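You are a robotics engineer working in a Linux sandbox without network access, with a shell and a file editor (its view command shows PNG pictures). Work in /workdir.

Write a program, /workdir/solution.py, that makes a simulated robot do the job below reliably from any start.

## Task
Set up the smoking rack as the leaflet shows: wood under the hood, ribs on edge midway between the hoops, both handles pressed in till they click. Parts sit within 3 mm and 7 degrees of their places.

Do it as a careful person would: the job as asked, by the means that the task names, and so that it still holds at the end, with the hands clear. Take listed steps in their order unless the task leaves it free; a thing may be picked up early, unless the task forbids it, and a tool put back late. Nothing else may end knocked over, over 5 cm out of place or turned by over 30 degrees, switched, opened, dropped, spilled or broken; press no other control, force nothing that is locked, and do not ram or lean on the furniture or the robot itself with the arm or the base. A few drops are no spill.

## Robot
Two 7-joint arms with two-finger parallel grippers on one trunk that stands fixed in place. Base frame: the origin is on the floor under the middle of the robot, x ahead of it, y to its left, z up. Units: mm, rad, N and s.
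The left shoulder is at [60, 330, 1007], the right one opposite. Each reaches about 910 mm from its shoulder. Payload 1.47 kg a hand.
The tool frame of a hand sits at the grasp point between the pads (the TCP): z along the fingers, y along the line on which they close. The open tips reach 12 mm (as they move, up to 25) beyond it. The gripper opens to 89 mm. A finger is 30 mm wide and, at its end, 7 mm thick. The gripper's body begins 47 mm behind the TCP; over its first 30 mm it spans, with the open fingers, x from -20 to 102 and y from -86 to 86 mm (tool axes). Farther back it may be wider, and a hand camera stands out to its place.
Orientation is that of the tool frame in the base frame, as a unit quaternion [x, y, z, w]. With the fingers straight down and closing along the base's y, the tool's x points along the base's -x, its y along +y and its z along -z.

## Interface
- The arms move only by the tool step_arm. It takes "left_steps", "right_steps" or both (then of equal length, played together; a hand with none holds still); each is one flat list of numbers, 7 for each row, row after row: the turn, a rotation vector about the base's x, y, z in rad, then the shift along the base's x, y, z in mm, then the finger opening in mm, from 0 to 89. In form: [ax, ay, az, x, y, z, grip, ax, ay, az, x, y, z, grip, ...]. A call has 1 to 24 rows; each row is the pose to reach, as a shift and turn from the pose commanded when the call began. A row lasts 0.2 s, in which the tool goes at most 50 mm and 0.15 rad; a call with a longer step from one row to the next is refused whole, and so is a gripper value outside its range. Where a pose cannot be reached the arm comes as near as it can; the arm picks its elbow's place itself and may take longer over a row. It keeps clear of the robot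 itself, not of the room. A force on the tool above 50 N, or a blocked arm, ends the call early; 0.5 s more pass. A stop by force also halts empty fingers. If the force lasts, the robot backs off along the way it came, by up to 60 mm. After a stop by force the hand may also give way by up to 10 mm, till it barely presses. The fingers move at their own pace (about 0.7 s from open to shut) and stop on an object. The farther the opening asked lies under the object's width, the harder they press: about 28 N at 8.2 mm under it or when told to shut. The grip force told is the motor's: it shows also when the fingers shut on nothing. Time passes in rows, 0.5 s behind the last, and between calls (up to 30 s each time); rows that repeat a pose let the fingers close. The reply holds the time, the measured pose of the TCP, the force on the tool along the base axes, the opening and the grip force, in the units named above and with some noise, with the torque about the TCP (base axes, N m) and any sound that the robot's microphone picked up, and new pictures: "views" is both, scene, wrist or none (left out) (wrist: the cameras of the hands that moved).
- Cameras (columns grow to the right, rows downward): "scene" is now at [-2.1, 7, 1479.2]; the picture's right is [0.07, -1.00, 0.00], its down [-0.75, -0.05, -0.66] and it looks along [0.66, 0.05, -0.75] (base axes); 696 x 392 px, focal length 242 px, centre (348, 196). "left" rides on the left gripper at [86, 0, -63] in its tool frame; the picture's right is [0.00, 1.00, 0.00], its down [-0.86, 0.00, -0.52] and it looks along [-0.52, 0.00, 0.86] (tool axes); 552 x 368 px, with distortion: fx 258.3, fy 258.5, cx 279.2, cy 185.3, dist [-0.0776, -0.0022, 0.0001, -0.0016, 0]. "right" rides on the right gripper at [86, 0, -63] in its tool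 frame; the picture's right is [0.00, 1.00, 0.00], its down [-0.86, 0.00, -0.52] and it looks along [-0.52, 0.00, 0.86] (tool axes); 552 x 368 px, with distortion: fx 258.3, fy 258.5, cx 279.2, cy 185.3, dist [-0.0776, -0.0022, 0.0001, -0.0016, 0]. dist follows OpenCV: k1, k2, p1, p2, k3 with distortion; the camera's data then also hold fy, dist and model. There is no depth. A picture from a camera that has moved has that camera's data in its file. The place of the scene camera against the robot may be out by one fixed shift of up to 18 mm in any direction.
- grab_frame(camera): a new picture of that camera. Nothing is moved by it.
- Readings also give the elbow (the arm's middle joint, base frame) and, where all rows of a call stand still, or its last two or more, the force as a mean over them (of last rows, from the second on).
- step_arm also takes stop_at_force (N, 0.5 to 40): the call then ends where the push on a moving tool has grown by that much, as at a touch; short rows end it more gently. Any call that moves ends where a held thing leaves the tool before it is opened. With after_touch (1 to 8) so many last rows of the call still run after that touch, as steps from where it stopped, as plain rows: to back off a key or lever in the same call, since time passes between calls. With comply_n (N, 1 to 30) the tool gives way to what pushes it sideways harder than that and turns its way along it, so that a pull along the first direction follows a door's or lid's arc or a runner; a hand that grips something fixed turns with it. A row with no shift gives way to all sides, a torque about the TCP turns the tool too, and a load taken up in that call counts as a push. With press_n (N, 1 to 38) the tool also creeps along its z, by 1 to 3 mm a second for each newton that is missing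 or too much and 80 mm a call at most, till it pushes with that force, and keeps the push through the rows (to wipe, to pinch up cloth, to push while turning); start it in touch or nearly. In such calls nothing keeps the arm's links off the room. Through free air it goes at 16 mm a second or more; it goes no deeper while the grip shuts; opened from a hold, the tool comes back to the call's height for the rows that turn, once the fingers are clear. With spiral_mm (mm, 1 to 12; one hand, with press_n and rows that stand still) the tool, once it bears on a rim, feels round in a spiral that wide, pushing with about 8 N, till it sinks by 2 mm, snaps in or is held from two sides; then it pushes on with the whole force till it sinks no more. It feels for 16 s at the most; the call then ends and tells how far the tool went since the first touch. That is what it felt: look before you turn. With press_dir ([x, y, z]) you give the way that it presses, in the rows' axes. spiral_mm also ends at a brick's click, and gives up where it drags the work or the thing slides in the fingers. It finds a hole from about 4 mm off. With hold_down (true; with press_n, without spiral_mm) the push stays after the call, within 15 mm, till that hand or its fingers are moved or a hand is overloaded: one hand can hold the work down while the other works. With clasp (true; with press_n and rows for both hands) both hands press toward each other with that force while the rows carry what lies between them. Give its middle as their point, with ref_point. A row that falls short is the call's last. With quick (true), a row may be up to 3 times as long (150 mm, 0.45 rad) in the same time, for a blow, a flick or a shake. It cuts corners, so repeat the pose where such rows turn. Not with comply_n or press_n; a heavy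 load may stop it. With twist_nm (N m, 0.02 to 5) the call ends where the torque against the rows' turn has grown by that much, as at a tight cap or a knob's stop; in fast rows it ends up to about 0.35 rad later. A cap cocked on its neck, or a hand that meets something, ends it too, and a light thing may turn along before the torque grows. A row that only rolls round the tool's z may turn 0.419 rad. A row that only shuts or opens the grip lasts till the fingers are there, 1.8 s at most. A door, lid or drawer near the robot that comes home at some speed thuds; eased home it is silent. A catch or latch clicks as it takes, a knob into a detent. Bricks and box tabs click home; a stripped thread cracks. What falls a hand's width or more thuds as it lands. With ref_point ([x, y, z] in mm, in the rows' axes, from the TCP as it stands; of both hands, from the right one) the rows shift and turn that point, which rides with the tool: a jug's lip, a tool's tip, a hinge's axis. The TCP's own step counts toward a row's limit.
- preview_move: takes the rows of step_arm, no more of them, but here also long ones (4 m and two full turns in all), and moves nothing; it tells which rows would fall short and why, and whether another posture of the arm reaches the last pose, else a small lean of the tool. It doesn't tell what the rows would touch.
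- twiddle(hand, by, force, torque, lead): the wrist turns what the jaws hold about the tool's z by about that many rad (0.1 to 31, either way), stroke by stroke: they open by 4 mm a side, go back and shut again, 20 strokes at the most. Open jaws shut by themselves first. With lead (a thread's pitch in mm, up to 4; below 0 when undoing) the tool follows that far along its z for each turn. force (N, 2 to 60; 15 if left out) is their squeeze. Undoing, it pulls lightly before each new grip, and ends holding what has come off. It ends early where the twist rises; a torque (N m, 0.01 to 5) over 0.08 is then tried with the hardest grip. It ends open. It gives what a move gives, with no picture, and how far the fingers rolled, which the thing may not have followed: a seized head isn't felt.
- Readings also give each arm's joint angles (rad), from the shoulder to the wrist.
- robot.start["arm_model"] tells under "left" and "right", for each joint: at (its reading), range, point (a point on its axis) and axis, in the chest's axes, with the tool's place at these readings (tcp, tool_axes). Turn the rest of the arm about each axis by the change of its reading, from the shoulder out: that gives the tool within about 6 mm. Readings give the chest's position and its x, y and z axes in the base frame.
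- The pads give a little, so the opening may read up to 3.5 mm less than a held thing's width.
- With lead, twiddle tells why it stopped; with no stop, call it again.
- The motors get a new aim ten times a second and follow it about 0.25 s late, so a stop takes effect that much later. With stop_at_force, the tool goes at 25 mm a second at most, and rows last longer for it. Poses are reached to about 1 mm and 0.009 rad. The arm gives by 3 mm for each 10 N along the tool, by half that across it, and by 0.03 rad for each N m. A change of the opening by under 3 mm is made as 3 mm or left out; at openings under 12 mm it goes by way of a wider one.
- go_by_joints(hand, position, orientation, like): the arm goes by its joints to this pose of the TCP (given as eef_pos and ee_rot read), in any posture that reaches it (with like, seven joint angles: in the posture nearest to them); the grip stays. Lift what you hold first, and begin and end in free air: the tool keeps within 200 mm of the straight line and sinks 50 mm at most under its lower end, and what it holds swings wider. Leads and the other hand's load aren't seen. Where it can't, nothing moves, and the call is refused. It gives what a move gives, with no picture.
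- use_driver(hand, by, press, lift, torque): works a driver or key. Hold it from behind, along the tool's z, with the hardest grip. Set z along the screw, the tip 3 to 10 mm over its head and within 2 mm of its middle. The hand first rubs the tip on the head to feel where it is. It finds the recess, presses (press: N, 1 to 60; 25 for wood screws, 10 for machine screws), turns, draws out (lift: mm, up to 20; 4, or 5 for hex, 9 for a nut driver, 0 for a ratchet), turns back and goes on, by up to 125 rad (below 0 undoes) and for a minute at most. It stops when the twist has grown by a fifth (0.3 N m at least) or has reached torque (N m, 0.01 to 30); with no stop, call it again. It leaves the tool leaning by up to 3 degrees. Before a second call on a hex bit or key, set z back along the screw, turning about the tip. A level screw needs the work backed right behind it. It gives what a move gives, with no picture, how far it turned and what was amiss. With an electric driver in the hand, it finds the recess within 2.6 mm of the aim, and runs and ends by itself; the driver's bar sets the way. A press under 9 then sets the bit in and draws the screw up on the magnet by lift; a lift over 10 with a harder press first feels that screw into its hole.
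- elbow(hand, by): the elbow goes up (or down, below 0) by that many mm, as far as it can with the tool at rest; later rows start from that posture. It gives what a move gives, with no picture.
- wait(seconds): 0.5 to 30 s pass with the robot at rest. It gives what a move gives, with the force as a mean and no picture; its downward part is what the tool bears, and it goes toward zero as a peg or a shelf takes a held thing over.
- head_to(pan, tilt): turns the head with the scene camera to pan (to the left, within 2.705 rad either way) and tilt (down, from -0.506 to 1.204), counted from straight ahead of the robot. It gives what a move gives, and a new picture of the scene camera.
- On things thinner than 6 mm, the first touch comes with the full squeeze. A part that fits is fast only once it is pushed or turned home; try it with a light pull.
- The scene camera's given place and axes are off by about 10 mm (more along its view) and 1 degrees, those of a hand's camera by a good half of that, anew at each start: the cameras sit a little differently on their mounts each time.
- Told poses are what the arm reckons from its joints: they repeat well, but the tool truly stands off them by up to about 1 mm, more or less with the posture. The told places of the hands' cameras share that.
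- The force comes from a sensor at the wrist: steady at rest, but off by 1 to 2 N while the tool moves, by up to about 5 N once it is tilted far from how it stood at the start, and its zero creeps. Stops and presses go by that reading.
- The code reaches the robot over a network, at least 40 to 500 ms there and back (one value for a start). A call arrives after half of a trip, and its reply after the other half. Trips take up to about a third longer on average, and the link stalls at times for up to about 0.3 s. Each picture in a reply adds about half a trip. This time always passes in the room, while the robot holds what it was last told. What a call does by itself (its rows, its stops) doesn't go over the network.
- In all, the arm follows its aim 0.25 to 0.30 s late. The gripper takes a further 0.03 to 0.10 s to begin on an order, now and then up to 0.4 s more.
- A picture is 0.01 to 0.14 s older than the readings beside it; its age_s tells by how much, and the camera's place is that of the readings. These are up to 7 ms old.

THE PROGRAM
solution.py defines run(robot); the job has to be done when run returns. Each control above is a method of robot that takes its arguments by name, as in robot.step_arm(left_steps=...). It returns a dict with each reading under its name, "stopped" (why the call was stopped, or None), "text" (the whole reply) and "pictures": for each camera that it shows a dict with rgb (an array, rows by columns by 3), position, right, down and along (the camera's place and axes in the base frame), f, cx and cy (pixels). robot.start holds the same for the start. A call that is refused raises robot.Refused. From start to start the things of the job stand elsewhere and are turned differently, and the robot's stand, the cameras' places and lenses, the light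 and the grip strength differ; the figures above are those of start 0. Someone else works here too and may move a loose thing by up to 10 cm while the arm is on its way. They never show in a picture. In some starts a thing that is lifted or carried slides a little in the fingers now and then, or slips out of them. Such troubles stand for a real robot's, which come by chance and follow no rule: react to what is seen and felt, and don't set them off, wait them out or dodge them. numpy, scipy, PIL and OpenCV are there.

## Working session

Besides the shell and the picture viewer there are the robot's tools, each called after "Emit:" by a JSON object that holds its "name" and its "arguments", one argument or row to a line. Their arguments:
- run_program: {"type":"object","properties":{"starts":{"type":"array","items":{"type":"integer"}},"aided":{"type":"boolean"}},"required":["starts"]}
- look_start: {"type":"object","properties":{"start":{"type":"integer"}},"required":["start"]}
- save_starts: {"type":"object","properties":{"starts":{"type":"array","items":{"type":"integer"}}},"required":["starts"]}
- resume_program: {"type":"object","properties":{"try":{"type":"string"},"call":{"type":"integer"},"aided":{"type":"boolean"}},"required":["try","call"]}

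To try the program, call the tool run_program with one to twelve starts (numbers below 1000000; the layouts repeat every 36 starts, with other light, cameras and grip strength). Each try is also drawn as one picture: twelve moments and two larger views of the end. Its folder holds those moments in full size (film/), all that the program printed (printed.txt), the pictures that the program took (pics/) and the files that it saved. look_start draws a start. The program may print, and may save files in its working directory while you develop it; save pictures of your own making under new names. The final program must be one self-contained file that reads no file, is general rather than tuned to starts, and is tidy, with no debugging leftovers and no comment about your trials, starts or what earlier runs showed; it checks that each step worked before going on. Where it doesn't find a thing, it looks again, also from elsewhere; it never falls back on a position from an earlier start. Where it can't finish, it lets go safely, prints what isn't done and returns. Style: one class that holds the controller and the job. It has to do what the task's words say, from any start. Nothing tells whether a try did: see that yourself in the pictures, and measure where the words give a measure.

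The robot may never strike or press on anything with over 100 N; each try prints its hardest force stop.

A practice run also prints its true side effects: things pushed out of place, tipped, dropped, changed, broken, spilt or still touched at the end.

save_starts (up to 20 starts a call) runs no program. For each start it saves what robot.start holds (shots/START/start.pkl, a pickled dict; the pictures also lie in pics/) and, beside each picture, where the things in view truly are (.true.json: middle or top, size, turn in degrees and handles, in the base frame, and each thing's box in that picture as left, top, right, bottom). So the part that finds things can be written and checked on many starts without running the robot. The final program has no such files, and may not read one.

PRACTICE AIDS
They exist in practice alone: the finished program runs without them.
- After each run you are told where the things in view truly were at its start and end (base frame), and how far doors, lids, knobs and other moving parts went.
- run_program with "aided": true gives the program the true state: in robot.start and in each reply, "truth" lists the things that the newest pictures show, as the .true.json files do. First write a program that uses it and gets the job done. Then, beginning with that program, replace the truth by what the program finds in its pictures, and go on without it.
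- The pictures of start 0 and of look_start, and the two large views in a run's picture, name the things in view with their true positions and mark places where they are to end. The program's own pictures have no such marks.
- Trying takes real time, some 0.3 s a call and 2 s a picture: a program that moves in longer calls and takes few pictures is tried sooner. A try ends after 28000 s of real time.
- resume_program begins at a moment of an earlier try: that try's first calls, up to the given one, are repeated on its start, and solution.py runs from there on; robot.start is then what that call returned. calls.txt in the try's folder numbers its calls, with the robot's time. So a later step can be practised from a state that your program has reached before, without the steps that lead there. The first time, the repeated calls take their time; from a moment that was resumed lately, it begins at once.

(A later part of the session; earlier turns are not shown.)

```bash
cd /workdir && cat src/d_see.py src/e_find.py
```

```text
    # ---- Seeing: fitting the things' edges to the hand cameras' pictures ----

    def snap(self, hand):
        """A picture from a hand that stands still."""
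        picture = self.call("grab_frame", camera=hand)["pictures"][hand]
        return self.develop(picture, hand, self.tool(hand), self.opening(hand))

    def develop(self, picture, hand, tool, opening):
        camera = pose(picture["position"])
        axes = np.c_[picture["right"], picture["down"], picture["along"]]
        camera[:3, :3] = Rotation.from_matrix(axes).as_matrix()
        rgb = cv2.GaussianBlur(np.asarray(picture["rgb"], np.float32) / 255, (0, 0), 0.7)
        lab = cv2.cvtColor(rgb, cv2.COLOR_RGB2Lab)
        grain = 1 + 0.6 * np.median(np.linalg.norm(np.diff(lab, axis=1), axis=2))
        return Record(hand=hand, tool=tool, told=camera, rgb=rgb, lab=lab, grain=grain,
                      field=cv2.GaussianBlur(direction_field(lab, 1.5 * grain), (0, 0), 0.8),
                      fingers=hand_solids(tool, opening), colours={},
                      focal=np.array([picture["f"], picture.get("fy", picture["f"])]),
                      centre=np.array([picture["cx"], picture["cy"]]),
                      dist=picture.get("dist", np.zeros(5)))

    def camera(self, view):
        return view.told @ self.mount[view.hand]

    def balance(self, hand, views):
        """Learns how a camera tints grey things of each shade from views of the pan and table."""
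        rgb = np.vstack([view.rgb[::3, ::3].reshape(-1, 3) for view in views])
        tints = chroma(rgb)
        plain = ((tints > -0.15) & (tints < 0.32)).all(1)
        for i, shade in enumerate(SHADES[1:], 1):
            pick = plain & (np.abs(rgb[:, 1] - shade) < (0.08 if shade < 1 else 0.02))
            if pick.sum() > 100:
                self.grey[hand][i] = np.median(tints[pick], axis=0)
            elif shade < 1:
                self.grey[hand][i] = self.grey[hand][i - 1]

    def colour(self, view, kind):
        """A map from 0 to 1 of how much a picture has a part's colour: wood's, or else red."""
        if not view.colours:
            rg, gb = (chroma(view.rgb)[..., i] - np.interp(view.rgb[..., 1], SHADES, tint)
                      for i, tint in enumerate(self.grey[view.hand].T))
            dark = 1 - view.rgb[..., 1]
            wood = (gb - 0.6 * np.abs(rg) - 0.01 - 0.04 * dark) / (0.05 + 0.12 * dark)
            red = (rg - 0.7 * np.abs(gb) - 0.03) / 0.3
            view.colours = [np.clip(amount, 0, 1).astype(np.float32) for amount in (wood, red)]
        return view.colours[kind != "chunk"]

    def visible(self, view, kind, T, blockers):
        """The edges of a thing at a pose that are in plain view, and their share of all."""
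        camera = self.camera(view)
        to_camera = inverse(camera) @ T
        rows = EDGES[kind](inverse(to_camera)[:3, 3])
        total = len(rows)
        rows = rows[in_picture(view, pixels(view, apply(to_camera, rows[:, :3])))]
        rows = rows[~hidden(apply(T, rows[:, :3]), camera[:3, 3], view.fingers + blockers)]
        return rows, len(rows) / total

    def fit(self, kind, T, views, spread, blockers=(), reaches=(4, 3, 2, 1.5), prior=None):
        """Moves a thing till its edges lie on those of the pictures.

        spread tells how far it may shift and turn from prior, in its own axes. The result has
        the pose, its information matrix, the share of edges found and how much was in view.
        """
        prior, stiffness = T if prior is None else prior, np.diag(1 / np.square(spread, dtype=float))
        for reach in reaches:
            slopes, offsets, clarity, seen = [np.zeros((0, 6))], [[]], [[]], 0.0
            for view in views:
                rows, share = self.visible(view, kind, T, list(blockers))
                if len(rows):
                    to_camera = inverse(self.camera(view)) @ T
                    points = apply(to_camera, rows[:, :3])
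                    normals = (rows[:, 3:6] @ to_camera[:3, :3].T)[:, :2]
                    offset, clear = find_edges(view, self.colour(view, kind), pixels(view, points),
                                               unit(normals), rows[:, 6], reach)
                    gain = view.focal[0] / points[:, 2] / np.linalg.norm(normals, axis=1)
                    lever = np.radians(np.cross(rows[:, :3], rows[:, 3:6]))
                    slopes.append(np.c_[rows[:, 3:6], lever] * gain[:, None])
                    offsets.append(offset)
                    clarity.append(clear)
                    seen += share
            J, offset, clear = np.vstack(slopes), np.concatenate(offsets), np.concatenate(clarity)
            step, off_prior = np.zeros(6), vector(inverse(prior) @ T)
            for scale in (reach, reach / 2, reach / 2):
                weight = clear / (1 + ((J @ step - offset) / scale) ** 2) ** 2
                information = J.T @ (J * weight[:, None]) + stiffness
                step = np.linalg.solve(information, J.T @ (weight * offset) - stiffness @ off_prior)
            T = T @ nudge(step)
        blur = np.maximum(0.7, 0.45 * np.linalg.norm(J[:, :3], axis=1))
        hits = clear * np.exp(-0.5 * ((J @ step - offset) / blur) ** 2)
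        return Record(pose=T, information=information, seen=seen,
                      score=hits.sum() / (len(hits) + 5))

    def slide(self, kind, T, views, shifts, blockers=()):
        """How well a thing's edges agree with the pictures at each shift in its own axes."""
        total = np.zeros(len(shifts))
        for view in views:
            rows = self.visible(view, kind, T, list(blockers))[0]
            rows = rows[::1 + len(rows) // 250]
            if len(rows):
                to_camera = inverse(self.camera(view)) @ T
                where = pixels(view, apply(to_camera, rows[:, :3] + shifts[:, None]))
                wanted = double_angle((rows[:, 3:6] @ to_camera[:3, :3].T)[:, :2])
                total += (sample(view.field, where) * wanted).sum((1, 2))
        return total

    def lock(self, kind, T, views, spread, span, turns=((0,),), blockers=(), tries=4):
        """Fits a thing that may lie up to span from T along its axes, starting from these turns."""
        xs, ys, zs = (np.linspace(-reach, reach, 2 * round(reach / step) + 1)
                      for reach, step in zip(span, (1.5, 1.5, 3)))
        grid = np.array([(x, y, z) for z in zs for x in xs for y in ys])
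        starts = []
        for angles in turns:
            turned = T @ pose((0, 0, 0), *angles)
            scores = self.slide(kind, turned, views, grid, blockers)
            starts += [(level.max(), turned @ pose(shifts[level.argmax()]))
                       for level, shifts in zip(np.split(scores, len(zs)), np.split(grid, len(zs)))]
        starts.sort(key=lambda start: -start[0])
        return best(self.fit(kind, start, views, spread, blockers, (3, 2, 2, 1.5, 1.5), prior=T)
                    for _, start in starts[:tries])

    def overhead(self, view, image, height, scale, reach=420.0, blockers=()):
        """A picture laid out on a level plane: the map, its open part and its corner's place."""
        camera = self.camera(view)
        corner = camera[:2, 3] - min(reach, 1.25 * (camera[2, 3] - height))
        along = np.arange(0, 2 * (camera[0, 3] - corner[0]), scale)
        points = np.dstack([*np.meshgrid(corner[0] + along, corner[1] + along),
                            np.full((len(along),) * 2, height)])
        where = pixels(view, apply(inverse(camera), points))
        coarse = points[::2, ::2]
        behind = hidden(coarse.reshape(-1, 3), camera[:3, 3], view.fingers + list(blockers))
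        behind = cv2.resize(behind.reshape(coarse.shape[:2]).astype(np.uint8), where.shape[:2])
        valid = in_picture(view, where) & (cv2.dilate(behind, np.ones((3, 3))) == 0)
        return sample(image, where), valid, corner

    def edge_map(self, view, image, height, scale, blur, **options):
        """The edge directions of a picture on a level plane, and the place of the map's corner."""
        image, valid, corner = self.overhead(view, image, height, scale, **options)
        field = direction_field(image, 1.5 * view.grain) * valid[..., None]
        return cv2.GaussianBlur(field, (0, 0), blur), corner

    def clues(self, view, kind):
        """What in a picture points to a part: thin lines to a wire, red to a rib or a sleeve."""
        if kind == "hood":
            return view.lab
        lab = np.round(view.lab + (0, 128, 128)).astype(np.uint8)
        lines = (lab.astype(np.float32) - cv2.medianBlur(lab, 19)) * bool(KINDS[kind].bar)
        return np.dstack([lines, 30 * self.colour(view, kind) * (kind in COLOURED)])

    def scan(self, kind, view, height, level, yaws, count, scale=1.5):
        """The likeliest poses of an upright thing anywhere in a picture.

        Its edges at that level above its origin are sought on the plane at that height.
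        """
        field, corner = self.edge_map(view, view.lab, height, scale, 0.9)
        rows = EDGES[kind](2000 * UP)
        rows = rows[np.abs(rows[:, 2] - level) < 7]
        top, top_yaw = np.full(field.shape[:2], -np.inf), np.zeros(field.shape[:2])
        for yaw in yaws:
            turn = pose(yaw=yaw)[:2, :2].T
            score = correlate(field, rows[:, :2] @ turn / scale, rows[:, 3:5] @ turn)
            top_yaw[score > top] = yaw
            top = np.maximum(top, score)
        peaks = np.argwhere(top == cv2.dilate(top, np.ones((13, 13))))
        peaks = sorted(peaks, key=lambda peak: -top[tuple(peak)])[:count]
        return [pose((*(corner + scale * peak[::-1]), height - level), top_yaw[tuple(peak)])
                for peak in peaks]

    def scan_fallen(self, kind, view, blockers, count=200, scale=2.0):
        """The likeliest poses of a part that lies anyhow beneath a camera."""
        eye = self.camera(view)[:3, 3]
        field, corner = self.edge_map(view, self.clues(view, kind), TABLE, scale / 2, 2.0,
                                      reach=200, blockers=blockers)
        field, found = field[::2, ::2], []
        for T in tumbles(kind):
            rows = EDGES[kind](apply(inverse(T), eye * UP))
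            points = apply(T, rows[:, :3])
            cells = points[:, :2] * (eye[2] - TABLE) / (eye[2] - points[:, 2:]) / scale
            _, score, _, peak = cv2.minMaxLoc(correlate(field, cells, rows[:, 3:6] @ T[:2, :3].T))
            ray = np.r_[corner + scale * np.array(peak), TABLE] - eye
            T[:3, 3] = eye + ray * (T[2, 3] - eye[2]) / ray[2]
            found.append((score, T))
        return [T for _, T in sorted(found, key=lambda item: -item[0])[:count]]

    def calibrate(self, hand, views, pan):
        """Works out where a camera sits on its hand from its views of the pan; gives the pan."""
        for span in ((13, 13, 18), (5, 5, 6)):
            sightings = []
            for view in views:
                fit = self.lock("pan", pan, [view], (9, 9, 15, 1, 1, 3), span, [[-1.5], [0], [1.5]])
                sightings.append(Record(told=view.told, seen=inverse(self.camera(view)) @ fit.pose,
                                        information=fit.information, score=fit.score))
            clear = [s for s in sightings if s.score > 0.75 * best(sightings).score]
            pan = self.solve_mount(hand, clear, pan)
        return pan

    def solve_mount(self, hand, sightings, pan):
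        """Sets the camera's mount so that all sightings give one pan, and returns that pan."""
        arm_error = np.diag(np.square([0.25, 0.25, 0.25, 0.06, 0.06, 0.06]))
        weights = [np.linalg.cholesky(np.linalg.inv(2 * np.linalg.inv(s.information) + arm_error)).T
                   for s in sightings]

        def errors(x):
            T = pan @ nudge(x[6:])
            misses = [weight @ vector(inverse(s.told @ nudge(x[:6]) @ s.seen) @ T)
                      for s, weight in zip(sightings, weights)]
            return np.r_[np.concatenate(misses), x[:6] / (6, 6, 9, 0.7, 0.7, 0.7),
                         (T[2, 3] - TABLE) / 0.5, T[2, :2] / 0.003]

        x = least_squares(errors, np.r_[vector(self.mount[hand]), np.zeros(6)], loss="soft_l1").x
        self.mount[hand] = nudge(x[:6])
        return pan @ nudge(x[6:])

    # ---- Finding the things ----

    def nearest_views(self, kind, T, views, blockers, count=3):
        """The pictures that show most of a thing, and from nearest."""
        merits = [self.visible(view, kind, T, blockers)[1] ** 2
                  / np.linalg.norm((view.told - T)[:3, 3]) for view in views]
        return [views[i] for i in np.argsort(merits)[::-1][:count] if merits[i] > 0]

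    def fill(self, kind, T, views, blockers):
        """How much of a chunk, rib or handle's sleeve has the right colour in the pictures."""
        middle, half, r = KINDS[kind].solids[-1]
        inner = np.array(list(itertools.product((-0.7, 0, 0.7), repeat=3)))
        points, values = apply(T, middle + inner * (np.array(half) + r)), [[0.0]]
        for view in views:
            camera = self.camera(view)
            where = pixels(view, apply(inverse(camera), points))
            shown = in_picture(view, where) & ~hidden(points, camera[:3, 3], view.fingers + blockers)
            values.append(sample(self.colour(view, kind), where[None])[0, shown])
        return np.concatenate(values).mean()

    def judge(self, kind, fit, views, blockers):
        """Marks whether a fit will do for a part that is expected there, and for one that isn't."""
        fit.fill = self.fill(kind, fit.pose, views, blockers) if kind in COLOURED else 1.0
        fit.fair = fit.score > SURE[kind] - 0.08 and fit.seen > 0.3 and fit.fill > 0.4
        fit.good = fit.fair and fit.score > SURE[kind] and on_table(fit.pose)
        return fit

    def seats(self, kind):
        """The poses in which a hoop or handle stands in sockets: on the board or in the pan."""
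        rise = 10 + KINDS[kind].size[2] / 2
        return ([self.board @ pose((0, y, rise)) for held, y in HOLDERS if held == kind]
                + [self.pan @ seat(kind, spot) for spot in KINDS[kind].places])

    def measure(self, kind, T, views, blockers):
        """The pose of a part near T. It counts as standing square unless it clearly leans."""
        def fitted(start, spread, reaches=(5, 3, 2, 1.5, 1.5)):
            return self.fit(kind, start, views, spread, blockers, reaches)

        if KINDS[kind].bar:
            fits = [fitted(seat, (1.5, 1.5, 1.5, 4, 1, 1), (3, 2, 1.5))
                    for seat in self.seats(kind) if close(kind, seat, T, 9, 14)]
            return self.judge(kind, best(fits or [fitted(T, LOOSE)]), views, blockers)
        if kind == "chunk":
            square = best(fitted(pose(T[:3, 3], yaw), LEVEL, (7, 5, 3, 2, 1.5))
                          for yaw in range(0, 90, 18))
            starts = [T] + [pose(square.pose[:3, 3], heading(square.pose) + yaw, pitch)
                            for yaw in (-15, 15, 75, 105) for pitch in (-25, 25)]
        else:
            square = best(self.lock(kind, pose(T[:3, 3], heading(T)) @ pose((x, 0, 0)), views, LEVEL,
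                                    (6, 6, 6), [[-2], [2]], blockers, 2) for x in range(-28, 29, 14))
            starts = [T, square.pose]
        leaning = best(fitted(start, LOOSE) for start in starts)
        leans = leaning.score > square.score + 0.07 and not close(kind, square.pose, leaning.pose, 4, 6)
        fit = leaning if leans else square
        fit.pose = upright(kind, fit.pose)
        return self.judge(kind, fit, views, blockers)

    def blobs(self, kind, view, height, size):
        """The middles of patches of a part's colour, taken to lie at this height."""
        image, valid, corner = self.overhead(view, self.colour(view, kind), height, 2.0)
        mass = cv2.blur(image * valid, (size // 2,) * 2)
        merit = cv2.GaussianBlur(mass - cv2.blur(image, (3 * size // 2,) * 2), (0, 0), 1.5)
        peaks = np.argwhere((merit == cv2.dilate(merit, np.ones((size // 2,) * 2))) & (merit > 0.25))
        return [pose((*(corner + 2.0 * peak[::-1]), height)) for peak in peaks]

    def hunt(self, kind, views, blockers):
        """Fits of the parts of a kind that the pictures may show standing anywhere."""
        if KINDS[kind].bar:
            return [self.measure(kind, T, self.nearest_views(kind, T, views, blockers), blockers)
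                    for T in self.seats(kind)]
        guesses, found = [], []
        for view in views:
            if kind == "chunk":
                guesses += self.blobs(kind, view, TABLE + 22, 26)
            elif kind == "hood" or self.blobs(kind, view, TABLE + 50, 40):
                top = KINDS[kind].size[2]
                guesses += self.scan(kind, view, TABLE + 6 + top, top / 2, range(0, 180, 4),
                                     2 if kind == "hood" else 6)
        for T in guesses:
            if not on_table(T) or any(overlap(kind, T, fit.pose) for fit in found if fit.good):
                continue
            near = self.nearest_views(kind, T, views, blockers)
            if kind not in COLOURED or self.fill(kind, T, near, blockers) > 0.4:
                found.append(self.measure(kind, T, near, blockers))
        return found

    def hunt_fallen(self, kind, views, blockers):
        """Fits of a part that lies anyhow where the pictures were taken."""
        guesses, found = [], []
        for view in views:
            eye = self.camera(view)[:3, 3]
            for T in filter(on_table, self.scan_fallen(kind, view, [b for b in blockers if b[2]])):
                ray = np.outer(np.arange(-15, 16, 3), unit(apply(inverse(T), eye)))
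                scores = self.slide(kind, T, views, ray, blockers)
                guesses.append(Record(score=scores.max(), pose=T @ pose(ray[scores.argmax()])))
        while guesses and len(found) < 60:
            T = best(guesses).pose
            guesses = [guess for guess in guesses if not close(kind, T, guess.pose, 8, 15)]
            near = self.nearest_views(kind, T, views, blockers, 4)
            fit = self.fit(kind, T, near, LOOSE, blockers, (6, 5, 4, 3, 2, 1.5))
            found.append(self.judge(kind, fit, near, blockers))
        return found

    def hunt_fixture(self, kind, views, level, blockers=()):
        """The best fit of the pan or of the hoops' board anywhere in the pictures."""
        yaws = [yaw + flip for yaw in range(-30, 31, 2) for flip in (0, 180)]
        fits = [self.lock(kind, T, [view], (9, 9, 15, 1, 1, 3), (9, 9, 18), [[-1], [1]], blockers, 2)
                for view in views
                for T in self.scan(kind, view, TABLE + level, level, yaws, 2)]
        return max(fits, key=lambda fit: fit.score * np.sqrt(fit.seen))
```

```bash
cd /workdir && cat src/f_track.py src/g_job.py
```

```text
    # ---- Keeping track of the things ----

    def look(self, hand, target, yaw=0.0, lean=31.0, height=125.0):
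        """A picture of a place, taken with the TCP at this height over the table."""
        goal = viewpoint(target, yaw, lean, height)
        inward = unit(np.array([60, 330 * SIDE[hand], goal[2, 3]]) - goal[:3, 3])
        while stretch(hand, goal) > 625:
            goal = shifted(goal, 10 * inward)
        self.rest(OTHER[hand])
        self.travel(hand, goal)
        if self.grip[hand] < 89:
            self.set_grip(hand, 89)
        return self.snap(hand)

    def side_view(self, holder, T, held):
        """A picture from the other hand, as near and square on as it gets, of a part held at T."""
        hand, holding = OTHER[holder], arm_solids(self.tool(holder), self.opening(holder))
        spots = [viewpoint(T[:3, 3], -SIDE[hand] * yaw, 62, height, 10)
                 for yaw in range(0, 100, 10) for height in range(90, 270, 25)]
        spots.sort(key=lambda spot: spot[2, 3] - 500 * abs(spot[:3, 2] @ T[:3, 1]))
        solids = self.solids() + held
        for spot in spots:
            points = apply(spot, hand_points(89))
            if (stretch(hand, spot) < 615 and clearance(points, solids) > 22
                    and clearance(points, holding) > 45):
                if self.miss(hand, spot) > 60:
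                    self.travel(hand, spot)
                break
        if self.grip[hand] < 89:
            self.set_grip(hand, 89)
        view = self.snap(hand)
        view.fingers += holding
        return view

    def sweep(self, hand, yaw=0.0):
        """Pictures of a hand's half of the table."""
        return [self.look(hand, np.array([x, y * SIDE[hand], TABLE]), yaw, height=220)
                for x, y in ((660, 470), (800, 470), (800, 220), (660, 220), (740, 20))]

    def look_round(self, place, spread, height):
        """Four pictures from above the corners of a square round a place."""
        return [self.look(nearer_hand(place), np.array([place[0] + 30 + x, place[1] + y, TABLE]),
                          height=height)
                for x, y in spread * np.array([(-1, -1), (-1, 1), (1, 1), (1, -1)])]

    def inspect(self, part, hand, yaw):
        """Measures a part anew in close pictures, and the pan or board that it's in; gives these."""
        place = part.pose[:3, 3]
        if tilt(part.pose) > 15:
            views = self.look_round(place, 50, 130)
        else:
            views = [self.look(hand, place + aside * pose(yaw=yaw)[:3, 1], yaw) for aside in (65, -65)]
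        if stands_in(self.pan, part.pose) or KINDS[part.kind].bar:
            self.refit(self.fixture_of(part.pose), views)
        self.locate(part, views)
        return views

    def fixture_of(self, T):
        return "pan" if stands_in(self.pan, T) else "board"

    def find_fixture(self, kind, views):
        """The pose of the pan or the board; looks from other sides while it isn't found."""
        level, others = {"pan": SOCKET_TOP, "board": 24}[kind], iter((25, -25))
        while (fit := self.hunt_fixture(kind, views, level)).score < SURE[kind] + 0.08:
            if (yaw := next(others, None)) is None:
                raise GiveUp(f"the {kind} isn't to be found")
            views = self.sweep("left", yaw) + self.sweep("right", yaw)
        return fit.pose

    def survey(self):
        """Finds the pan, gauges both cameras on it, and finds the board and the parts."""
        for hand in SIDE:
            self.go(hand, rest_pose(hand))
        views = self.sweep("left") + self.sweep("right")
        self.pan = self.find_fixture("pan", views)
        for hand in ("right", "left"):
            target = self.pan[:3, 3] + (0, 50 * SIDE[hand], 15)
            ahead = 0.6 * np.degrees(np.arctan2(target[1] - 330 * SIDE[hand], target[0] - 60))
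            close = [self.look(hand, target, ahead + yaw, lean)
                     for yaw, lean in ((0, 31), (55, 25), (0, 50), (-55, 25), (0, 8))]
            self.balance(hand, close)
            close += self.nearest_views("pan", self.pan, [v for v in views if v.hand == hand], [], 2)
            self.pan = self.calibrate(hand, close, self.pan)
            views += close[:5:2]
        self.board = self.find_fixture("board", views[:10])
        self.board = self.lock("board", self.board, self.nearest_views("board", self.board, views, []),
                               (9, 9, 9, 0.1, 0.1, 3), (4, 4, 6)).pose
        for kind in ("handle", "hoop", "rib", "hood", "chunk"):
            self.claim(kind, views)

    def lost(self, kind):
        return [part for part in self.of_kind(kind) if part.pose is None]

    def claim(self, kind, views, fallen=False):
        """Looks in these pictures for the parts of a kind whose whereabouts aren't known."""
        if not self.lost(kind):
            return
        fits = self.hunt(kind, views, self.solids())
        if fallen and KINDS[kind].beams:
            fits += sorted(self.hunt_fallen(kind, views, self.solids()), key=merit)[-1:]
        for fit in sorted(fits, key=merit, reverse=True):
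            known = [part.pose for part in self.of_kind(kind) if part.pose is not None]
            if self.lost(kind) and fit.good and not any(overlap(kind, fit.pose, T) for T in known):
                self.lost(kind)[0].pose = fit.pose

    def search(self, kind):
        """Looks for lost parts: round where they last were, then all over the table."""
        for part in self.lost(kind):
            if part.last is not None:
                views = self.look_round(part.last, 70, 170)
                self.refit("pan", views)
                self.claim(kind, views, fallen=True)
        for yaw, hand in itertools.product((0, 25, -25), SIDE):
            if self.lost(kind):
                self.claim(kind, self.sweep(hand, yaw), fallen=True)
        if self.lost(kind):
            raise GiveUp(f"a {kind} isn't to be found")
        self.supply.setdefault(kind, np.mean([part.pose[:3, 3] for part in self.of_kind(kind)], axis=0))

    def refit(self, kind, views, blockers=()):
        """Measures the pan or the board anew; what stands in it goes along."""
        old, blockers = getattr(self, kind), self.part_solids() + list(blockers)
        seen = sum(self.visible(view, kind, old, blockers)[1] for view in views)
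        if seen < 0.1:
            return
        spread = (2, 2, 0.3, 0.03, 0.03, 1 if seen > 0.35 else 0.03)
        fit = self.lock(kind, old, views, spread, (3, 3, 0), blockers=blockers, tries=1)
        if fit.score < SURE[kind]:
            fit = self.hunt_fixture(kind, views, {"pan": SOCKET_TOP, "board": 24}[kind])
            if fit.score < SURE[kind] + 0.08:
                return
        setattr(self, kind, fit.pose)
        for part in self.parts:
            if part.pose is not None and stands_in(old, part.pose):
                part.pose = fit.pose @ inverse(old) @ part.pose

    def locate(self, part, views):
        """Measures a part anew; it's lost if it isn't about where it was."""
        fit = self.measure(part.kind, part.pose, views, self.solids(part))
        part.last, part.pose = part.pose[:3, 3], fit.pose if fit.fair else None
        part.placed = bool(fit.fair and part.spot and self.sits(part))

    def sits(self, part):
        """Whether a part stands within the job's bounds at its spot: well within, unless it won't."""
        spec = KINDS[part.kind]
        shift, turn = difference(part.kind, self.pan @ seat(part.kind, part.spot), part.pose)
        bound = 2.8 if spec.bar or part.placed else min(1.8 + 0.3 * part.failures, 2.8)
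        return np.hypot(*shift[:2]) < bound and shift[2] < spec.proud and turn < 6

    def still_there(self, part, view):
        """Whether a picture from close above shows a part where it's thought to be."""
        kind, blockers = part.kind, self.solids(part)
        along = 0.5 if KINDS[kind].bar else 6
        fit = self.lock(kind, part.pose, [view], (along, 6, 0.5, 0.5, 0.5, 6), (along, 5, 0),
                        blockers=blockers, tries=1)
        return fit.score > 0.2 and self.judge(kind, fit, [view], blockers).fill > 0.4

    def in_hand(self, move, fixture):
        """The pose in the tool's frame of the part that it holds over the pan or the board."""
        hand, kind, spec = move.hand, move.part.kind, KINDS[move.part.kind]
        if not self.holds(hand):
            raise Setback("it slipped out")
        own, T = self.snap(hand), self.tool(hand) @ inverse(move.grasp.tool)
        held = placed_solids(T, spec.solids)
        self.refit(fixture, [own], held)
        side, known = self.side_view(hand, T, held), getattr(self, fixture)
        seen = self.lock(fixture, known, [side], (2, 2, 1, 0.03, 0.03, 0.3), (3, 3, 0),
                         blockers=self.part_solids() + held, tries=1)
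        if seen.score > SURE[fixture]:
            side.told = known @ inverse(seen.pose) @ side.told
        if spec.bar:
            bar = pose((spec.size[2] / 2 - spec.bar) * UP)
            T = best(self.fit(kind, T @ bar @ pose(roll=roll) @ inverse(bar), [own],
                              (0.1, 1, 0.1, 2, 0.1, 0.3)) for roll in (0, -10, 10)).pose
        kept = self.fit(kind, T, [side], (0.7, 0.05, 0.7, 0.05, 0.5, 0.05), self.solids(), (2, 1.5))
        slid = self.lock(kind, T, [side], (4, 0.05, 6, 0.05, 3, 0.05), (spec.size[0] / 4, 0, 15),
                         [(0, pitch) for pitch in range(-12, 13, 4)], self.solids(), 6)
        return inverse(self.tool(hand)) @ (slid if slid.score > kept.score + 0.08 else kept).pose

    def in_air(self, kind, T, holder):
        """The pose, near T, of a part that one hand holds out to the other."""
        if not self.holds(holder):
            raise Setback("it slipped out")
        views = [self.snap(hand) for hand in SIDE]
        for view in views:
            view.fingers += arm_solids(self.tool(OTHER[view.hand]), self.opening(OTHER[view.hand]))
        pinch = self.tool(holder) @ pose(20 * UP)
        return best(self.fit(kind, pinch @ pose(pitch=pitch, roll=roll) @ inverse(pinch) @ T, views,
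                             (4, 4, 4, 15, 15, 15), (), (9, 7, 5, 3, 2, 1.5), prior=T)
                    for pitch, roll in itertools.product(range(-30, 31, 10), repeat=2)).pose

    # ---- The job ----

    def holds(self, hand):
        """Whether there's something between the fingers."""
        return self.opening(hand) > self.grip[hand] + 3

    def squeeze(self, hand, width):
        """Shuts the fingers on something this wide; opens them again if they find otherwise."""
        before = self.grip[hand]
        self.set_grip(hand, width - 10)
        if not -3 < self.opening(hand) - width < 2.5:
            self.set_grip(hand, before)
        return self.holds(hand)

    def take_hold(self, move):
        """Brings the fingers round a part, watching it on the way in, and shuts them."""
        hand, part, grasp = move.hand, move.part, move.grasp
        tool, away = move.source @ grasp.tool, move.source[:3, :3] @ grasp.away
        self.rest(OTHER[hand])
        self.set_grip(hand, grasp.width + move.spare)
        self.travel(hand, shifted(tool, 50 * away))
        for standoff in (grasp.depth + 8, 7 if move.fallen else 0):
            goal = shifted(tool, standoff * away)
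            if self.move(hand, goal, step=8, hold=2, stop_at_force=5):
                raise Setback("the fingers met something on the way in")
            self.settle(hand, goal, 0.6)
            if part.failures < 3 and not move.fallen and not self.still_there(part, self.snap(hand)):
                raise Setback("it isn't where it was seen")
        if move.fallen:
            self.shift(hand, -11 * away, step=1.5, stop_at_force=3)
        part.pose = part.spot = None
        self.sounds.clear()
        if not self.squeeze(hand, grasp.width):
            raise Setback("the fingers didn't close on it squarely")

    def lift(self, move):
        """Lifts a part from where it lay; a fallen one is drawn out from under things first."""
        if move.fallen:
            for by in (16 * UP, self.way_out(move, 16), 70 * UP):
                if by.any() and self.shift(move.hand, by, step=4, stop_at_force=7):
                    self.set_grip(move.hand, move.grasp.width + move.spare)
                    raise Setback("it didn't come free")
        else:
            self.shift(move.hand, 25 * UP, step=6)
        if not self.holds(move.hand):
            raise Setback("it slipped out")

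    def hand_over(self, move):
        """Holds a part out to the other hand, which takes it if it sits as expected."""
        giver, taker, kind = move.hand, OTHER[move.hand], move.part.kind
        plan = self.plan_handover(move)
        self.set_grip(taker, plan.grasp.width + 14)
        self.travel(giver, plan.pose @ plan.giving.tool, hang=100)
        self.travel(taker, plan.pose @ plan.grasp.tool @ pose(-100 * UP), hang=0)
        try:
            T = self.in_air(kind, plan.pose, giver)
            move.grasp = Record(tool=inverse(T) @ self.tool(giver), width=move.grasp.width)
            if (angle(T, plan.pose) < 25 and can_meet(kind, move.grasp, plan.grasp, 1)
                    and not self.move(taker, T @ plan.grasp.tool @ pose(-50 * UP), step=20)
                    and not self.move(taker, T @ plan.grasp.tool, step=8, hold=2, stop_at_force=5)
                    and self.squeeze(taker, plan.grasp.width)):
                move.hand, move.grasp, move.goal = taker, plan.grasp, plan.goal
        finally:
            free = OTHER[move.hand]
            if self.holds(free):
                self.set_grip(free, self.opening(free) + 12)
            self.shift(free, -100 * self.tool(free)[:3, 2], step=15)
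            self.rest(free)

    def feel_down(self, hand, aim, height):
        """Lowers the tool from a height over its aim until it touches; gives the height left."""
        self.settle(hand, shifted(aim, height * UP))
        self.shift(hand, -height * UP, step=2.5, stop_at_force=4)
        return self.tool(hand)[2, 3] - aim[2, 3]

    def push_home(self, move, fixture, goal, held):
        """Pushes the legs of a held wire down their sockets and sets it plumb; tells if they're in."""
        hand, spec = move.hand, KINDS[move.part.kind]
        for force in (spec.push, 1.6 * spec.push):
            self.press(hand, force)
            self.press(hand, 1)
            seen = self.in_hand(move, fixture)
            home = getattr(self, fixture) @ goal
            wire, felt = (inverse(home) @ self.tool(hand) @ T for T in (seen, held))
            top, feet = apply(wire, np.outer((0.5, -0.5), spec.size[2] * UP))
            if np.abs(feet[:2]).max() > 5:
                return False
            if min(wire[2, 3], felt[2, 3] + 1) < spec.proud:
                self.shift(hand, -np.clip(top[1], -4, 4) * home[:3, 1], step=2)
                return True
        return False

    def insert(self, move, fixture, goal):
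        """Lowers the held part to a pose in the pan or on the board, feeling for the way in."""
        hand, spec = move.hand, KINDS[move.part.kind]
        for x, y in (PROBES[:, ::-1] if spec.bar else PROBES) * spec.play:
            held = self.in_hand(move, fixture)
            gap = np.clip(move.grasp.gap + (move.grasp.tool @ held)[2, 3], 0, move.grasp.gap)
            aim = getattr(self, fixture) @ goal @ pose((x, y, gap)) @ inverse(held)
            height = self.feel_down(hand, aim, self.tool(hand)[2, 3] - aim[2, 3])
            if height > (12.5 if spec.bar else 6):
                self.shift(hand, 5 * UP)
            elif not spec.bar or self.push_home(move, fixture, goal, held):
                return
            else:
                self.shift(hand, 24 * UP, step=6)
        raise Setback("it doesn't go in")

    def let_go(self, move, fixture, goal):
        if not self.holds(move.hand):
            raise Setback("it slipped out")
        self.set_grip(move.hand, max(14, move.grasp.width + 6))
        move.part.pose = getattr(self, fixture) @ goal
        move.part.clicked |= "snap" in self.sounds
        self.shift(move.hand, 45 * move.part.pose[:3, :3] @ move.grasp.away)

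    def put(self, move, fixture, goal):
        """Carries the held part to a pose in the frame of the pan or the board, and lets go."""
        grasp, spec = move.grasp, KINDS[move.part.kind]
        self.travel(move.hand, shifted(getattr(self, fixture) @ goal @ grasp.tool, spec.hover * UP),
                    hang=110 if move.fallen else grasp.tool[2, 3] + spec.size[2] / 2 + 10)
        self.insert(move, fixture, goal)
        self.let_go(move, fixture, goal)

    def correct(self, move):
        """Shifts a held part that stands nearly in its place right into it, and lets go."""
        if KINDS[move.part.kind].bar:
            if not self.push_home(move, "pan", move.goal, inverse(move.grasp.tool)):
                return False
        else:
            aim = self.pan @ move.goal @ move.grasp.tool
            height = self.tool(move.hand)[2, 3] - aim[2, 3] + 2
            self.shift(move.hand, 2 * UP)
            self.move(move.hand, shifted(aim, height * UP), step=2)
            if self.feel_down(move.hand, aim, height) > 5:
                return False
        self.let_go(move, "pan", move.goal)
        return True

    def carry(self, move):
        """Makes a move. A part that doesn't go in is put back where it stood."""
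        origin = self.fixture_of(move.source)
        self.take_hold(move)
        try:
            if not (self.nearly_there(move) and self.correct(move)):
                self.lift(move)
                for _ in range(6):
                    if move.goal is None:
                        self.hand_over(move)
                if move.goal is None:
                    raise Setback("the hands can't turn it upright")
                self.put(move, "pan", move.goal)
        except Setback:
            move.part.last = self.tool(move.hand)[:3, 3]
            if self.holds(move.hand) and not move.fallen:
                self.rest(OTHER[move.hand])
                self.put(move, origin, inverse(getattr(self, origin)) @ move.source)
            raise

    def latch(self, part):
        """Presses a handle down with the shut finger tips, harder and harder, until it clicks."""
        tip = pose((12, 0, -finger_length(0)))
        ways = [(hand, part.pose @ pose(44 * UP) @ tool_pose(yaw=yaw, lean=lean) @ tip, lean)
                for hand in SIDE for yaw in (0, 180) for lean in (8, 18, 28, 38, 48)]
        hand, top, _ = min(ways, key=lambda way: strain(*way[:2]) + way[2] / 15)
        self.rest(OTHER[hand])
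        self.travel(hand, shifted(top, 40 * UP))
        self.set_grip(hand, 0)
        self.settle(hand, shifted(top, 15 * UP))
        self.shift(hand, -17 * UP, step=4, stop_at_force=4)
        self.sounds.clear()
        for force in (10, 16, 22, 28, 33, 38):
            if "snap" not in self.sounds:
                self.press(hand, force)
        self.press(hand, 1)
        self.shift(hand, 40 * UP)
        part.pressed = part.clicked or "snap" in self.sounds
        if not part.pressed:
            part.placed, part.spot = False, None
            raise Setback("it didn't click")

    def bring(self, move):
        """Takes a part, after a close look, to its place or to where the other hand can reach it."""
        part, place = move.part, move.place
        self.claim(part.kind, self.inspect(part, move.hand, heading(move.source @ move.grasp.tool)))
        if part.placed:
            return
        move = part.pose is not None and self.plan_part(part, place)
        if not move:
            raise Setback("it isn't as it was seen")
        self.carry(move)
        if move.spot == place:
            part.spot = place
            views = self.inspect(part, move.hand, heading(self.tool(move.hand)))
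            for other in self.of_kind(part.kind):
                if other is not part and other.placed and not KINDS[part.kind].bar and all(
                        self.visible(view, other.kind, other.pose, self.solids(other))[1] > 0.8
                        for view in views):
                    self.locate(other, views)
            if not part.placed:
                raise Setback("it isn't in its place")

    def lay_down(self, hand):
        """Puts what a hand holds down on a clear spot of the table."""
        spots = [(x, y * SIDE[hand], TABLE + 15) for x in (570, 530) for y in range(0, 500, 50)]
        spot = max(spots, key=lambda spot: clearance(ring(spot, 50, 12)[:, :3], self.solids()))
        self.rest(OTHER[hand])
        self.travel(hand, shifted(tool_pose(spot, lean=15), 130 * UP), hang=100)
        self.shift(hand, -115 * UP, step=6, stop_at_force=4)
        self.set_grip(hand, self.opening(hand) + 12)
        for part in self.parts:
            part.last = spot if part.pose is None else part.last

    def withdraw(self):
        """Backs the hands away from the things, and puts down what they still hold."""
        for hand in sorted(SIDE, key=self.holds):
            with contextlib.suppress(Setback, self.robot.Refused):
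                if self.holds(hand):
                    self.lay_down(hand)
                if self.tool(hand)[2, 3] < TABLE + 125:
                    self.shift(hand, -35 * self.tool(hand)[:3, 2])
                self.rest(hand)

    def advance(self, kind):
        """Does the next thing that a step of the leaflet needs, and gets over a setback in it."""
        concerned = [part for part in self.of_kind(kind) if not part.placed]
        try:
            self.search(kind)
            if not concerned:
                concerned = [min(self.of_kind(kind), key=lambda part: (part.pressed, part.failures))]
                self.latch(*concerned)
            elif move := self.next_move(kind):
                concerned = [move.part]
                self.bring(move)
            else:
                for part in concerned:
                    self.inspect(part, nearer_hand(part.pose[:3, 3]), self.random.uniform(-20, 20))
                raise Setback("no hand can get at it")
        except (Setback, self.robot.Refused) as setback:
            print(f"{kind}: {setback}")
            self.withdraw()
            for part in concerned:
                part.failures += 1
                if part.failures > 10:
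                    raise GiveUp(f"a {kind} won't go into its place") from setback

    def undone(self):
        """The kinds of parts that aren't all in place yet, in the leaflet's order."""
        return [kind for kind in KINDS
                if not all(part.placed and part.pressed for part in self.of_kind(kind))]

    def run(self):
        try:
            self.survey()
            for _ in range(120):
                if not self.undone():
                    break
                self.advance(self.undone()[0])
                if not self.undone():
                    for part in self.of_kind("hood") + self.of_kind("rib"):
                        self.inspect(part, nearer_hand(part.pose[:3, 3]), 0)
        except (GiveUp, Setback, self.robot.Refused) as trouble:
            print(f"Stopped, as {trouble}.")
        self.withdraw()
        print(f"Not done: {', '.join(self.undone())}." if self.undone() else "The rack is set up.")


def run(robot):
    SmokingRack(robot).run()
```

```bash
cd /workdir && cat src/z_dev.py ed.py dw.py rep.py; ls runs | tail -30
```

```text
import pickle,sys,time,builtins,traceback
DROPS=dict(chunk=.1,hood=.3,hoop=.35,rib=.35,handle=.5)
np.set_printoptions(precision=1,suppress=True,linewidth=200)
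NAME={'hickory chunk':'chunk','smoke hood':'hood','wire hoop':'hoop','rib portion':'rib','carrying handle':'handle','smoking pan':'pan'}
_f=open('notes.txt','w')
def note(*a): builtins.print(*a,file=_f,flush=True)
def print(*a): note('!!',*a)
class Dev(SmokingRack):
    log=[];n=0;mv=None;tr=[];prev=[];aim=np.eye(4);fits=[]
    def call(s,control,**k):
        s.n+=1
        try: r=super().call(control,**k)
        except s.robot.Refused as e: note('   [%d] REFUSED'%s.n,control,[f.name for f in traceback.extract_stack()[-6:-1]],str(e)[:200]);raise
        if r.get('heard') or (r.get('stopped') and 'stop_at_force' not in k) or 'left the tool' in str(r.get('stopped')): note('   [%d]'%s.n,sys._getframe(2).f_code.co_name,sys._getframe(3).f_code.co_name,r.get('heard'),r.get('stopped'))
        return r
    def err(s,kind,T):
        c=[t for t in s.tr if t.kind==kind]
        if T is None or not c: return '-'
        t=min(c,key=lambda t:np.linalg.norm((t.pose-T)[:3,3]));per=90 if kind=='chunk' else 180
        d=apply(inverse(t.pose),T[:3,3])
        if np.abs(d).max()>40: return '- far'
        return '%s y%.0f t%.0f/%d'%(d,(heading(T)-heading(t.pose)+per/2)%per-per/2,tilt(T),t.tilt)
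    def truth(s,views): s.tr=[t for v in views for t in v.tr]
    def snap(s,hand):
        v=super().snap(hand);p=dict(s.state['pictures'][hand]);del p['rgb']
        st=[f.name for f in traceback.extract_stack()[-8:-1] if f.name not in('<listcomp>','run','advance','<module>')];st=list(dict.fromkeys(st))
        s.tr=v.tr=[Record(kind=NAME[t['name']],pose=pose(t['centre'],t['yaw']+90),tilt=t['tilt']) for t in s.state.get('truth') or [] if t['name'] in NAME]
        for t in s.tr:
            if t.kind=='pan': t.pose[2,3]=740
        p.update(n=s.n,hand=hand,tag='.'.join(st[-4:]),tool=v.tool,other=s.tool(OTHER[hand]),oopen=s.opening(OTHER[hand]),open=s.opening(hand),truth=s.state.get('truth'),mount=dict(s.mount),grey=s.grey,pan=s.pan,board=s.board,
                 parts=[(q.kind,q.pose,q.placed and q.spot) for q in s.all],spot=s.mv and s.mv.spot,move=s.mv and ([q is s.mv.part for q in s.all].index(True),s.mv.grasp.tool,s.mv.hand))
        s.log.append(p);v.n=s.n
        if 'in_hand' not in st:
            for t in s.tr:
                own=[q.pose for q in s.parts if q.kind==t.kind and q.pose is not None] if t.kind!='pan' else [s.pan]*(s.pan is not None and s.board is not None)
                if own and len(own)==(1 if t.kind=='pan' else len(KINDS[t.kind].places)) and min(np.linalg.norm((T-t.pose)[:3,3]) for T in own)>6:
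                    key=(t.kind,tuple(t.pose[:3,3]))
                    if key not in s.prev: s.prev.append(key);note('   [%d] SURPRISE'%s.n,p['tag'],t.kind,t.pose[:3,3],'tilt',t.tilt,'by %.0f'%min(np.linalg.norm((T-t.pose)[:3,3]) for T in own))
        return v
    def measure(s,kind,T,views,b):
        s.f=super().measure(kind,T,views,b);return s.f
    def locate(s,part,views):
        super().locate(part,views);f=s.f;s.truth(views)
        off=apply(inverse(s.pan@seat(part.kind,part.spot)),f.pose[:3,3]) if part.spot else ''
        note('  locate[%d]'%views[0].n,len(views),part.kind,'%.2f %.1f %.2f'%(f.score,f.seen,f.fill),s.err(part.kind,f.pose),off,'' if f.fair else 'BAD')
    def fit(s,*a,**k):
        f=super().fit(*a,**k)
        if a[3][0]==.7: s.kept=f
        return f
    def lock(s,*a,**k):
        s.l=super().lock(*a,**k);return s.l
    def still_there(s,part,v):
        r=super().still_there(part,v);note('  still[%d]'%v.n,part.kind,'%.2f'%s.l.score,vector(inverse(part.pose)@s.l.pose),'' if r else 'ALARM');return r
    def refit(s,kind,views,b=()):
        old=getattr(s,kind);s.l=None;super().refit(kind,views,b)
        if s.l: note('  refit[%d]'%views[0].n,sys._getframe(1).f_code.co_name,kind,'%.2f %.1f'%(s.l.score,s.l.seen),vector(inverse(old)@getattr(s,kind))[[0,1,2,5]],s.err(kind,s.pan) if kind=='pan' else '')
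    def in_hand(s,m,fx):
        h=super().in_hand(m,fx);t=s.tool(m.hand);note('  inhand[%d]'%s.n,m.part.kind,vector(m.grasp.tool@h),'err',s.err(m.part.kind,t@h),'nominal',s.err(m.part.kind,t@inverse(m.grasp.tool)),'sc %.2f %.2f'%(s.kept.score,s.l.score),'rel',apply(inverse(s.pan@m.goal),(t@h)[:3,3]));return h
    def in_air(s,kind,T,h):
        r=super().in_air(kind,T,h);note('  air[%d]'%s.n,h,vector(inverse(T)@r),'err',s.err(kind,r),'nominal',s.err(kind,T));return r
    def squeeze(s,h,w):
        n=s.n;s.got=[];r=super().squeeze(h,w)
        if not r or s.mv.fallen: note('  squeeze[%d]'%n,h,w,s.got[0],r,'tip z %.1f'%apply(s.tool(h),hand_points(w))[:,2].min())
        return r
    def set_grip(s,h,o):
        super().set_grip(h,o);s.got=getattr(s,'got',[])+[s.opening(h)]
    def take_hold(s,m):
        s.mv=m;note(' PICK[%d]'%s.n,m.part.kind,m.hand,'FALLEN' if m.fallen else 'NEAR' if s.nearly_there(m) else 'RELAY' if m.spot!=m.place else '-',tool_angles(m.source@m.grasp.tool),'depth',m.grasp.depth,'cost %.1f'%m.cost,m.source[:3,3],'->',m.spot);super().take_hold(m)
    def put(s,m,fx,goal):
        if not hasattr(m.part,'diced'):
            m.part.diced=1
            if s.dice.random()<DROPS.get(m.part.kind,0):
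                a=s.tool(m.hand);b=getattr(s,fx)@goal@m.grasp.tool;mid=between(a,b,s.dice.uniform(.15,.9));mid[0,3]+=s.dice.uniform(0,30)
                tops=[q.pose[2,3]+KINDS[q.kind].size[2]/2 for q in s.parts if q.pose is not None and min(np.linalg.norm((q.pose-e)[:2,3]) for e in (a,b))<200]
                mid[2,3]=max(tops+[785])+35+m.grasp.tool[2,3]+KINDS[m.part.kind].size[2]/2;a[2,3]=mid[2,3];s.move(m.hand,a)
                s.move(m.hand,mid@pose((0,0,0),*s.dice.uniform(-8,8,3)));g=s.grip[m.hand];s.grip[m.hand]=g+22
                s.shift(m.hand,60*unit((b-a)[:3,3]*(1,1,0)),step=15);s.set_grip(m.hand,g);note(' DROP[%d]'%s.n,m.part.kind,mid[:3,3]);raise Setback('dropped')
        super().put(m,fx,goal)
    def feel_down(s,h,aim,spec):
        r=super().feel_down(h,aim,spec);s.aim=aim;note('  feel[%d] %.1f'%(s.n,r),s.force(h));return r
    def press(s,h,f):
        r=super().press(h,f);note('  press[%d]'%s.n,f,(s.tool(h)-s.aim)[:3,3],s.force(h),r or '');return r
    def hunt_fallen(s,kind,views,b):
        F=super().hunt_fallen(kind,views,b);s.truth(views)
        for f in sorted(F,key=lambda f:-f.score*f.seen**.3)[:1]: note('  fallen[%d]'%views[0].n,kind,'%.2f %.1f %.2f'%(f.score,f.seen,f.fill),f.pose[:3,3],s.err(kind,f.pose),{(*t.pose[:3,3].astype(int).tolist(),t.tilt) for t in s.tr if t.kind==kind and t.tilt>12})
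        return F
    def claim(s,kind,views,fallen=False):
        lost=s.lost(kind);t0=time.time();super().claim(kind,views,fallen);s.truth(views)
        if lost: note(' claim[%d]'%views[0].n,kind,'%.0fs'%(time.time()-t0),[s.err(kind,q.pose) if q.pose is not None else None for q in lost])
    def sweep(s,h,yaw=0):
        if yaw and s.board is not None: raise GiveUp('dev: not found')
        return super().sweep(h,yaw)
    def advance(s,kind):
        try:
            super().advance(kind)
            if DROPS and any(q.failures>5 and not q.placed for q in s.parts): raise GiveUp('dev: too many')
        except GiveUp as e:
            if not DROPS: raise
            note('!! SKIP',kind,e);s.parts=[q for q in s.parts if q.pose is not None and (q.placed or q.failures<=5)]
    def survey(s):
        s.all=list(s.parts);s.dice=np.random.default_rng(int(s.robot.start['pictures']['scene']['rgb'].sum()))
        super().survey();note('survey',s.err('pan',s.pan),[vector(m) for m in s.mount.values()])
def run(robot):
    s=Dev(robot);t0=time.time()
    try: s.run()
    except Exception: print(traceback.format_exc())
    note('END t',s.state['t'],'calls',s.n,'pics',len(s.log),'real %.0f'%(time.time()-t0));pickle.dump(s.log,open('log.pkl','wb'))
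def sub(f,a,b):
    t=open('src/'+f+'.py').read()
    assert t.count(a)==1,(f,t.count(a),a)
    open('src/'+f+'.py','w').write(t.replace(a,b))
def cut(f,a,b,new):
    """Replaces from a up to (not including) b."""
    t=open('src/'+f+'.py').read()
    assert t.count(a)==1,(f,t.count(a),a)
    i=t.index(a);j=t.index(b,i+1) if b else len(t)
    open('src/'+f+'.py','w').write(t[:i]+new+t[j:])
"""Offline access to dev runs (018 on)."""
import pickle,glob,time,sys
from mont import mont
exec(''.join(open('src/'+f+'.py').read() for f in ('a_geom','a_vision','a_edges','b_motion','c_plan','d_see','e_find','f_track','g_job')))
np.set_printoptions(precision=1,suppress=True,linewidth=170)
NAME={'hickory chunk':'chunk','smoke hood':'hood','wire hoop':'hoop','rib portion':'rib','carrying handle':'handle','smoking pan':'pan','hoop board':'board'}
class Run:
    def __init__(s,run):
        s.dir=sorted(glob.glob(f'runs/{run}'))[-1];s.log=pickle.load(open(s.dir+'/log.pkl','rb'));s.S=SmokingRack(Record(start={}));s.by={p['n']:p for p in s.log};s.cache={}
        fs=sorted((f for f in glob.glob('data/'+s.dir[5:]+'/*.png') if '/000_' not in f),key=lambda f:int(f.split('/')[-1].split('_')[0]))[-len(s.log):];s.file=dict(zip(s.by,fs))
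    def view(s,n):
        if n in s.cache: return s.cache[n]
        p=dict(s.by[n]);p['rgb']=cv2.imread(s.file[n])[...,::-1]
        v=s.S.develop(p,p['hand'],p['tool'],p['open']);v.p=p;v.n=n;v.tag=p['tag']
        v.truth=[Record(kind=NAME[t['name']],pose=pose(t['centre'],t['yaw']+90),tilt=t['tilt']) for t in p['truth'] or [] if t['name'] in NAME]
        for t in v.truth:
            if t.kind=='pan': t.pose[2,3]=740
        if len(s.cache)>30: s.cache.clear()
        s.cache[n]=v;return v
    def at(s,n):
        p=s.by[n];S=s.S;S.mount=dict(p['mount']);S.grey=p['grey'];S.pan=p['pan'];S.board=p['board']
        for q,(k,T,pl) in zip(S.parts,p['parts']): q.pose=T;q.place=pl
        return S
    def tagged(s,*t): return [p['n'] for p in s.log if any(x in p['tag'] for x in t)]
def draw(S,v,items,s=2,box=None,blockers=(),text=None):
    im=cv2.resize(np.ascontiguousarray(v.p['rgb'][...,::-1]),None,fx=s,fy=s,interpolation=cv2.INTER_CUBIC);U=[]
    for kind,T in items:
        if kind is None: continue
        rows,_=S.visible(v,kind,T,list(blockers));uv=pixels(v,apply(inverse(S.camera(v))@T,rows[:,:3]));U.append(uv)
        for q,c in zip((uv+.5)*s-.5,rows[:,6]): cv2.circle(im,(int(q[0]*16),int(q[1]*16)),12,(0,255,0) if c else (255,0,255),-1,cv2.LINE_AA,4)
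    if isinstance(box,int):
        c=pixels(v,apply(inverse(S.camera(v)),items[0][1][:3,3]));x,y=np.clip(c-box/2,0,[552-box,368-box]).astype(int);box=(x,y,x+box,y+box)
    if box is not None: im=im[int(box[1]*s):int(box[3]*s),int(box[0]*s):int(box[2]*s)].copy()
    im=im[::-1,::-1].copy()
    if text: cv2.putText(im,text,(3,13),0,.45,(0,255,255),1)
    return im
def near(kind,T,truth): return min((t for t in truth if t.kind==kind),key=lambda t:np.linalg.norm((t.pose-T)[:3,3]),default=None)
def err(kind,T,truth):
    t=near(kind,T,truth)
    if t is None or np.linalg.norm((t.pose-T)[:3,3])>40: return 'none'
    per=90 if kind=='chunk' else 180
    return '%s y%.1f t%.0f/%d'%(np.round(apply(inverse(t.pose),T[:3,3]),1),(heading(T)-heading(t.pose)+per/2)%per-per/2,tilt(T),t.tilt%90 if kind=='chunk' else t.tilt)
"""Short report on runs: only what is unusual."""
import sys,glob,re,numpy as np
import os;LIM=int(os.environ.get('LIM',60));K=os.environ.get('K','');N=int(os.environ.get('N',0))
def arr(t): return [np.array(a.split(),float) for a in re.findall(r'\[([-\d. ]+ [-\d. ]+)\]',t)]
for pat in sys.argv[1:]:
  for d in sorted(glob.glob(f'runs/{pat}*')):
    L=open(d+'/notes.txt').read().split('\n');print('==',d[5:],L[-2]);pick=kind='';feels=[];out=[];n=0
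    for l in L:
        w=l.split();show=False
        if not w: continue
        if m:=re.search(r'\[(\d+)\]',w[0]): n=int(m[1])
        if not w[0].startswith(('feel','inhand','refit','press')) and feels:
            if len(feels)>1 and K in kind and n>=N: print('     ',pick,'feels',*feels)
            feels=[]
        A=arr(l)
        if w[0].startswith('PICK'): pick=' '.join(w[:4]);kind=w[1];show=w[3] in('FALLEN','NEAR');w=w[:w.index('->')]
        elif w[0].startswith('feel'): feels.append(w[1])
        elif w[0]=='!!': show='set up' not in l and 'dropped' not in l
        elif w[0].startswith('claim'): show='None' in l or 'far' in l or any(np.abs(a).max()>3 for a in A)
        elif w[0]=='survey': show=np.abs(A[0]).max()>1.8 if A else False
        elif w[0].startswith('locate'): show='BAD' in l or 'far' in l or float(w[3])<.38 or any(np.abs(a*(1,1,.6)).max()>2.5 for a in A[:1]) or len(A)>1 and (np.hypot(*A[1][:2])>1.8 or A[1][2]>4)
        elif w[0].startswith('still'): show='ALARM' in l or float(w[2])<.26 or np.abs(A[0]).max()>3.5
        elif w[0].startswith('inhand'): show=len(A)>3 and (np.abs(A[1][:2]).max()>2.6 or abs(A[1][2])>4);w=w[:w.index('rel')]
        elif w[0].startswith('refit'): show=float(w[3])<.4 or np.abs(A[0]).max()>2.5 or len(A)>1 and np.abs(A[1]).max()>2.5
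        elif w[0].startswith('press'): show=w[1]=='38' or 'stopped' in l
        elif w[0].startswith('squeeze'): show='False' in l
        elif w[0].startswith('air'): show=len(A)<2 or np.abs(A[1]).max()>3 or np.abs(A[0]).max()>12
        elif w[0].startswith('['): show=not l.rstrip().endswith(('press press snap None','thud None'))
        elif w[0]!='END': show=True
        if show and len(out)<LIM and K in kind and n>=N: out.append(1);print('  ',' '.join(w).replace('; the commanded pose is now the measured one','')[:170])
012_start36
012_start38
012_start41
012_start42
012_start48
012_start66
013_start73
014_start73
015_start73
016_start73
017_start73
018_start72
018_start74
018_start78
018_start84
019_start36
019_start59
019_start63
019_start78
020_start102
020_start107
020_start76
020_start77
020_start79
020_start80
021_start108
021_start109
021_start110
021_start111
022_start111
```

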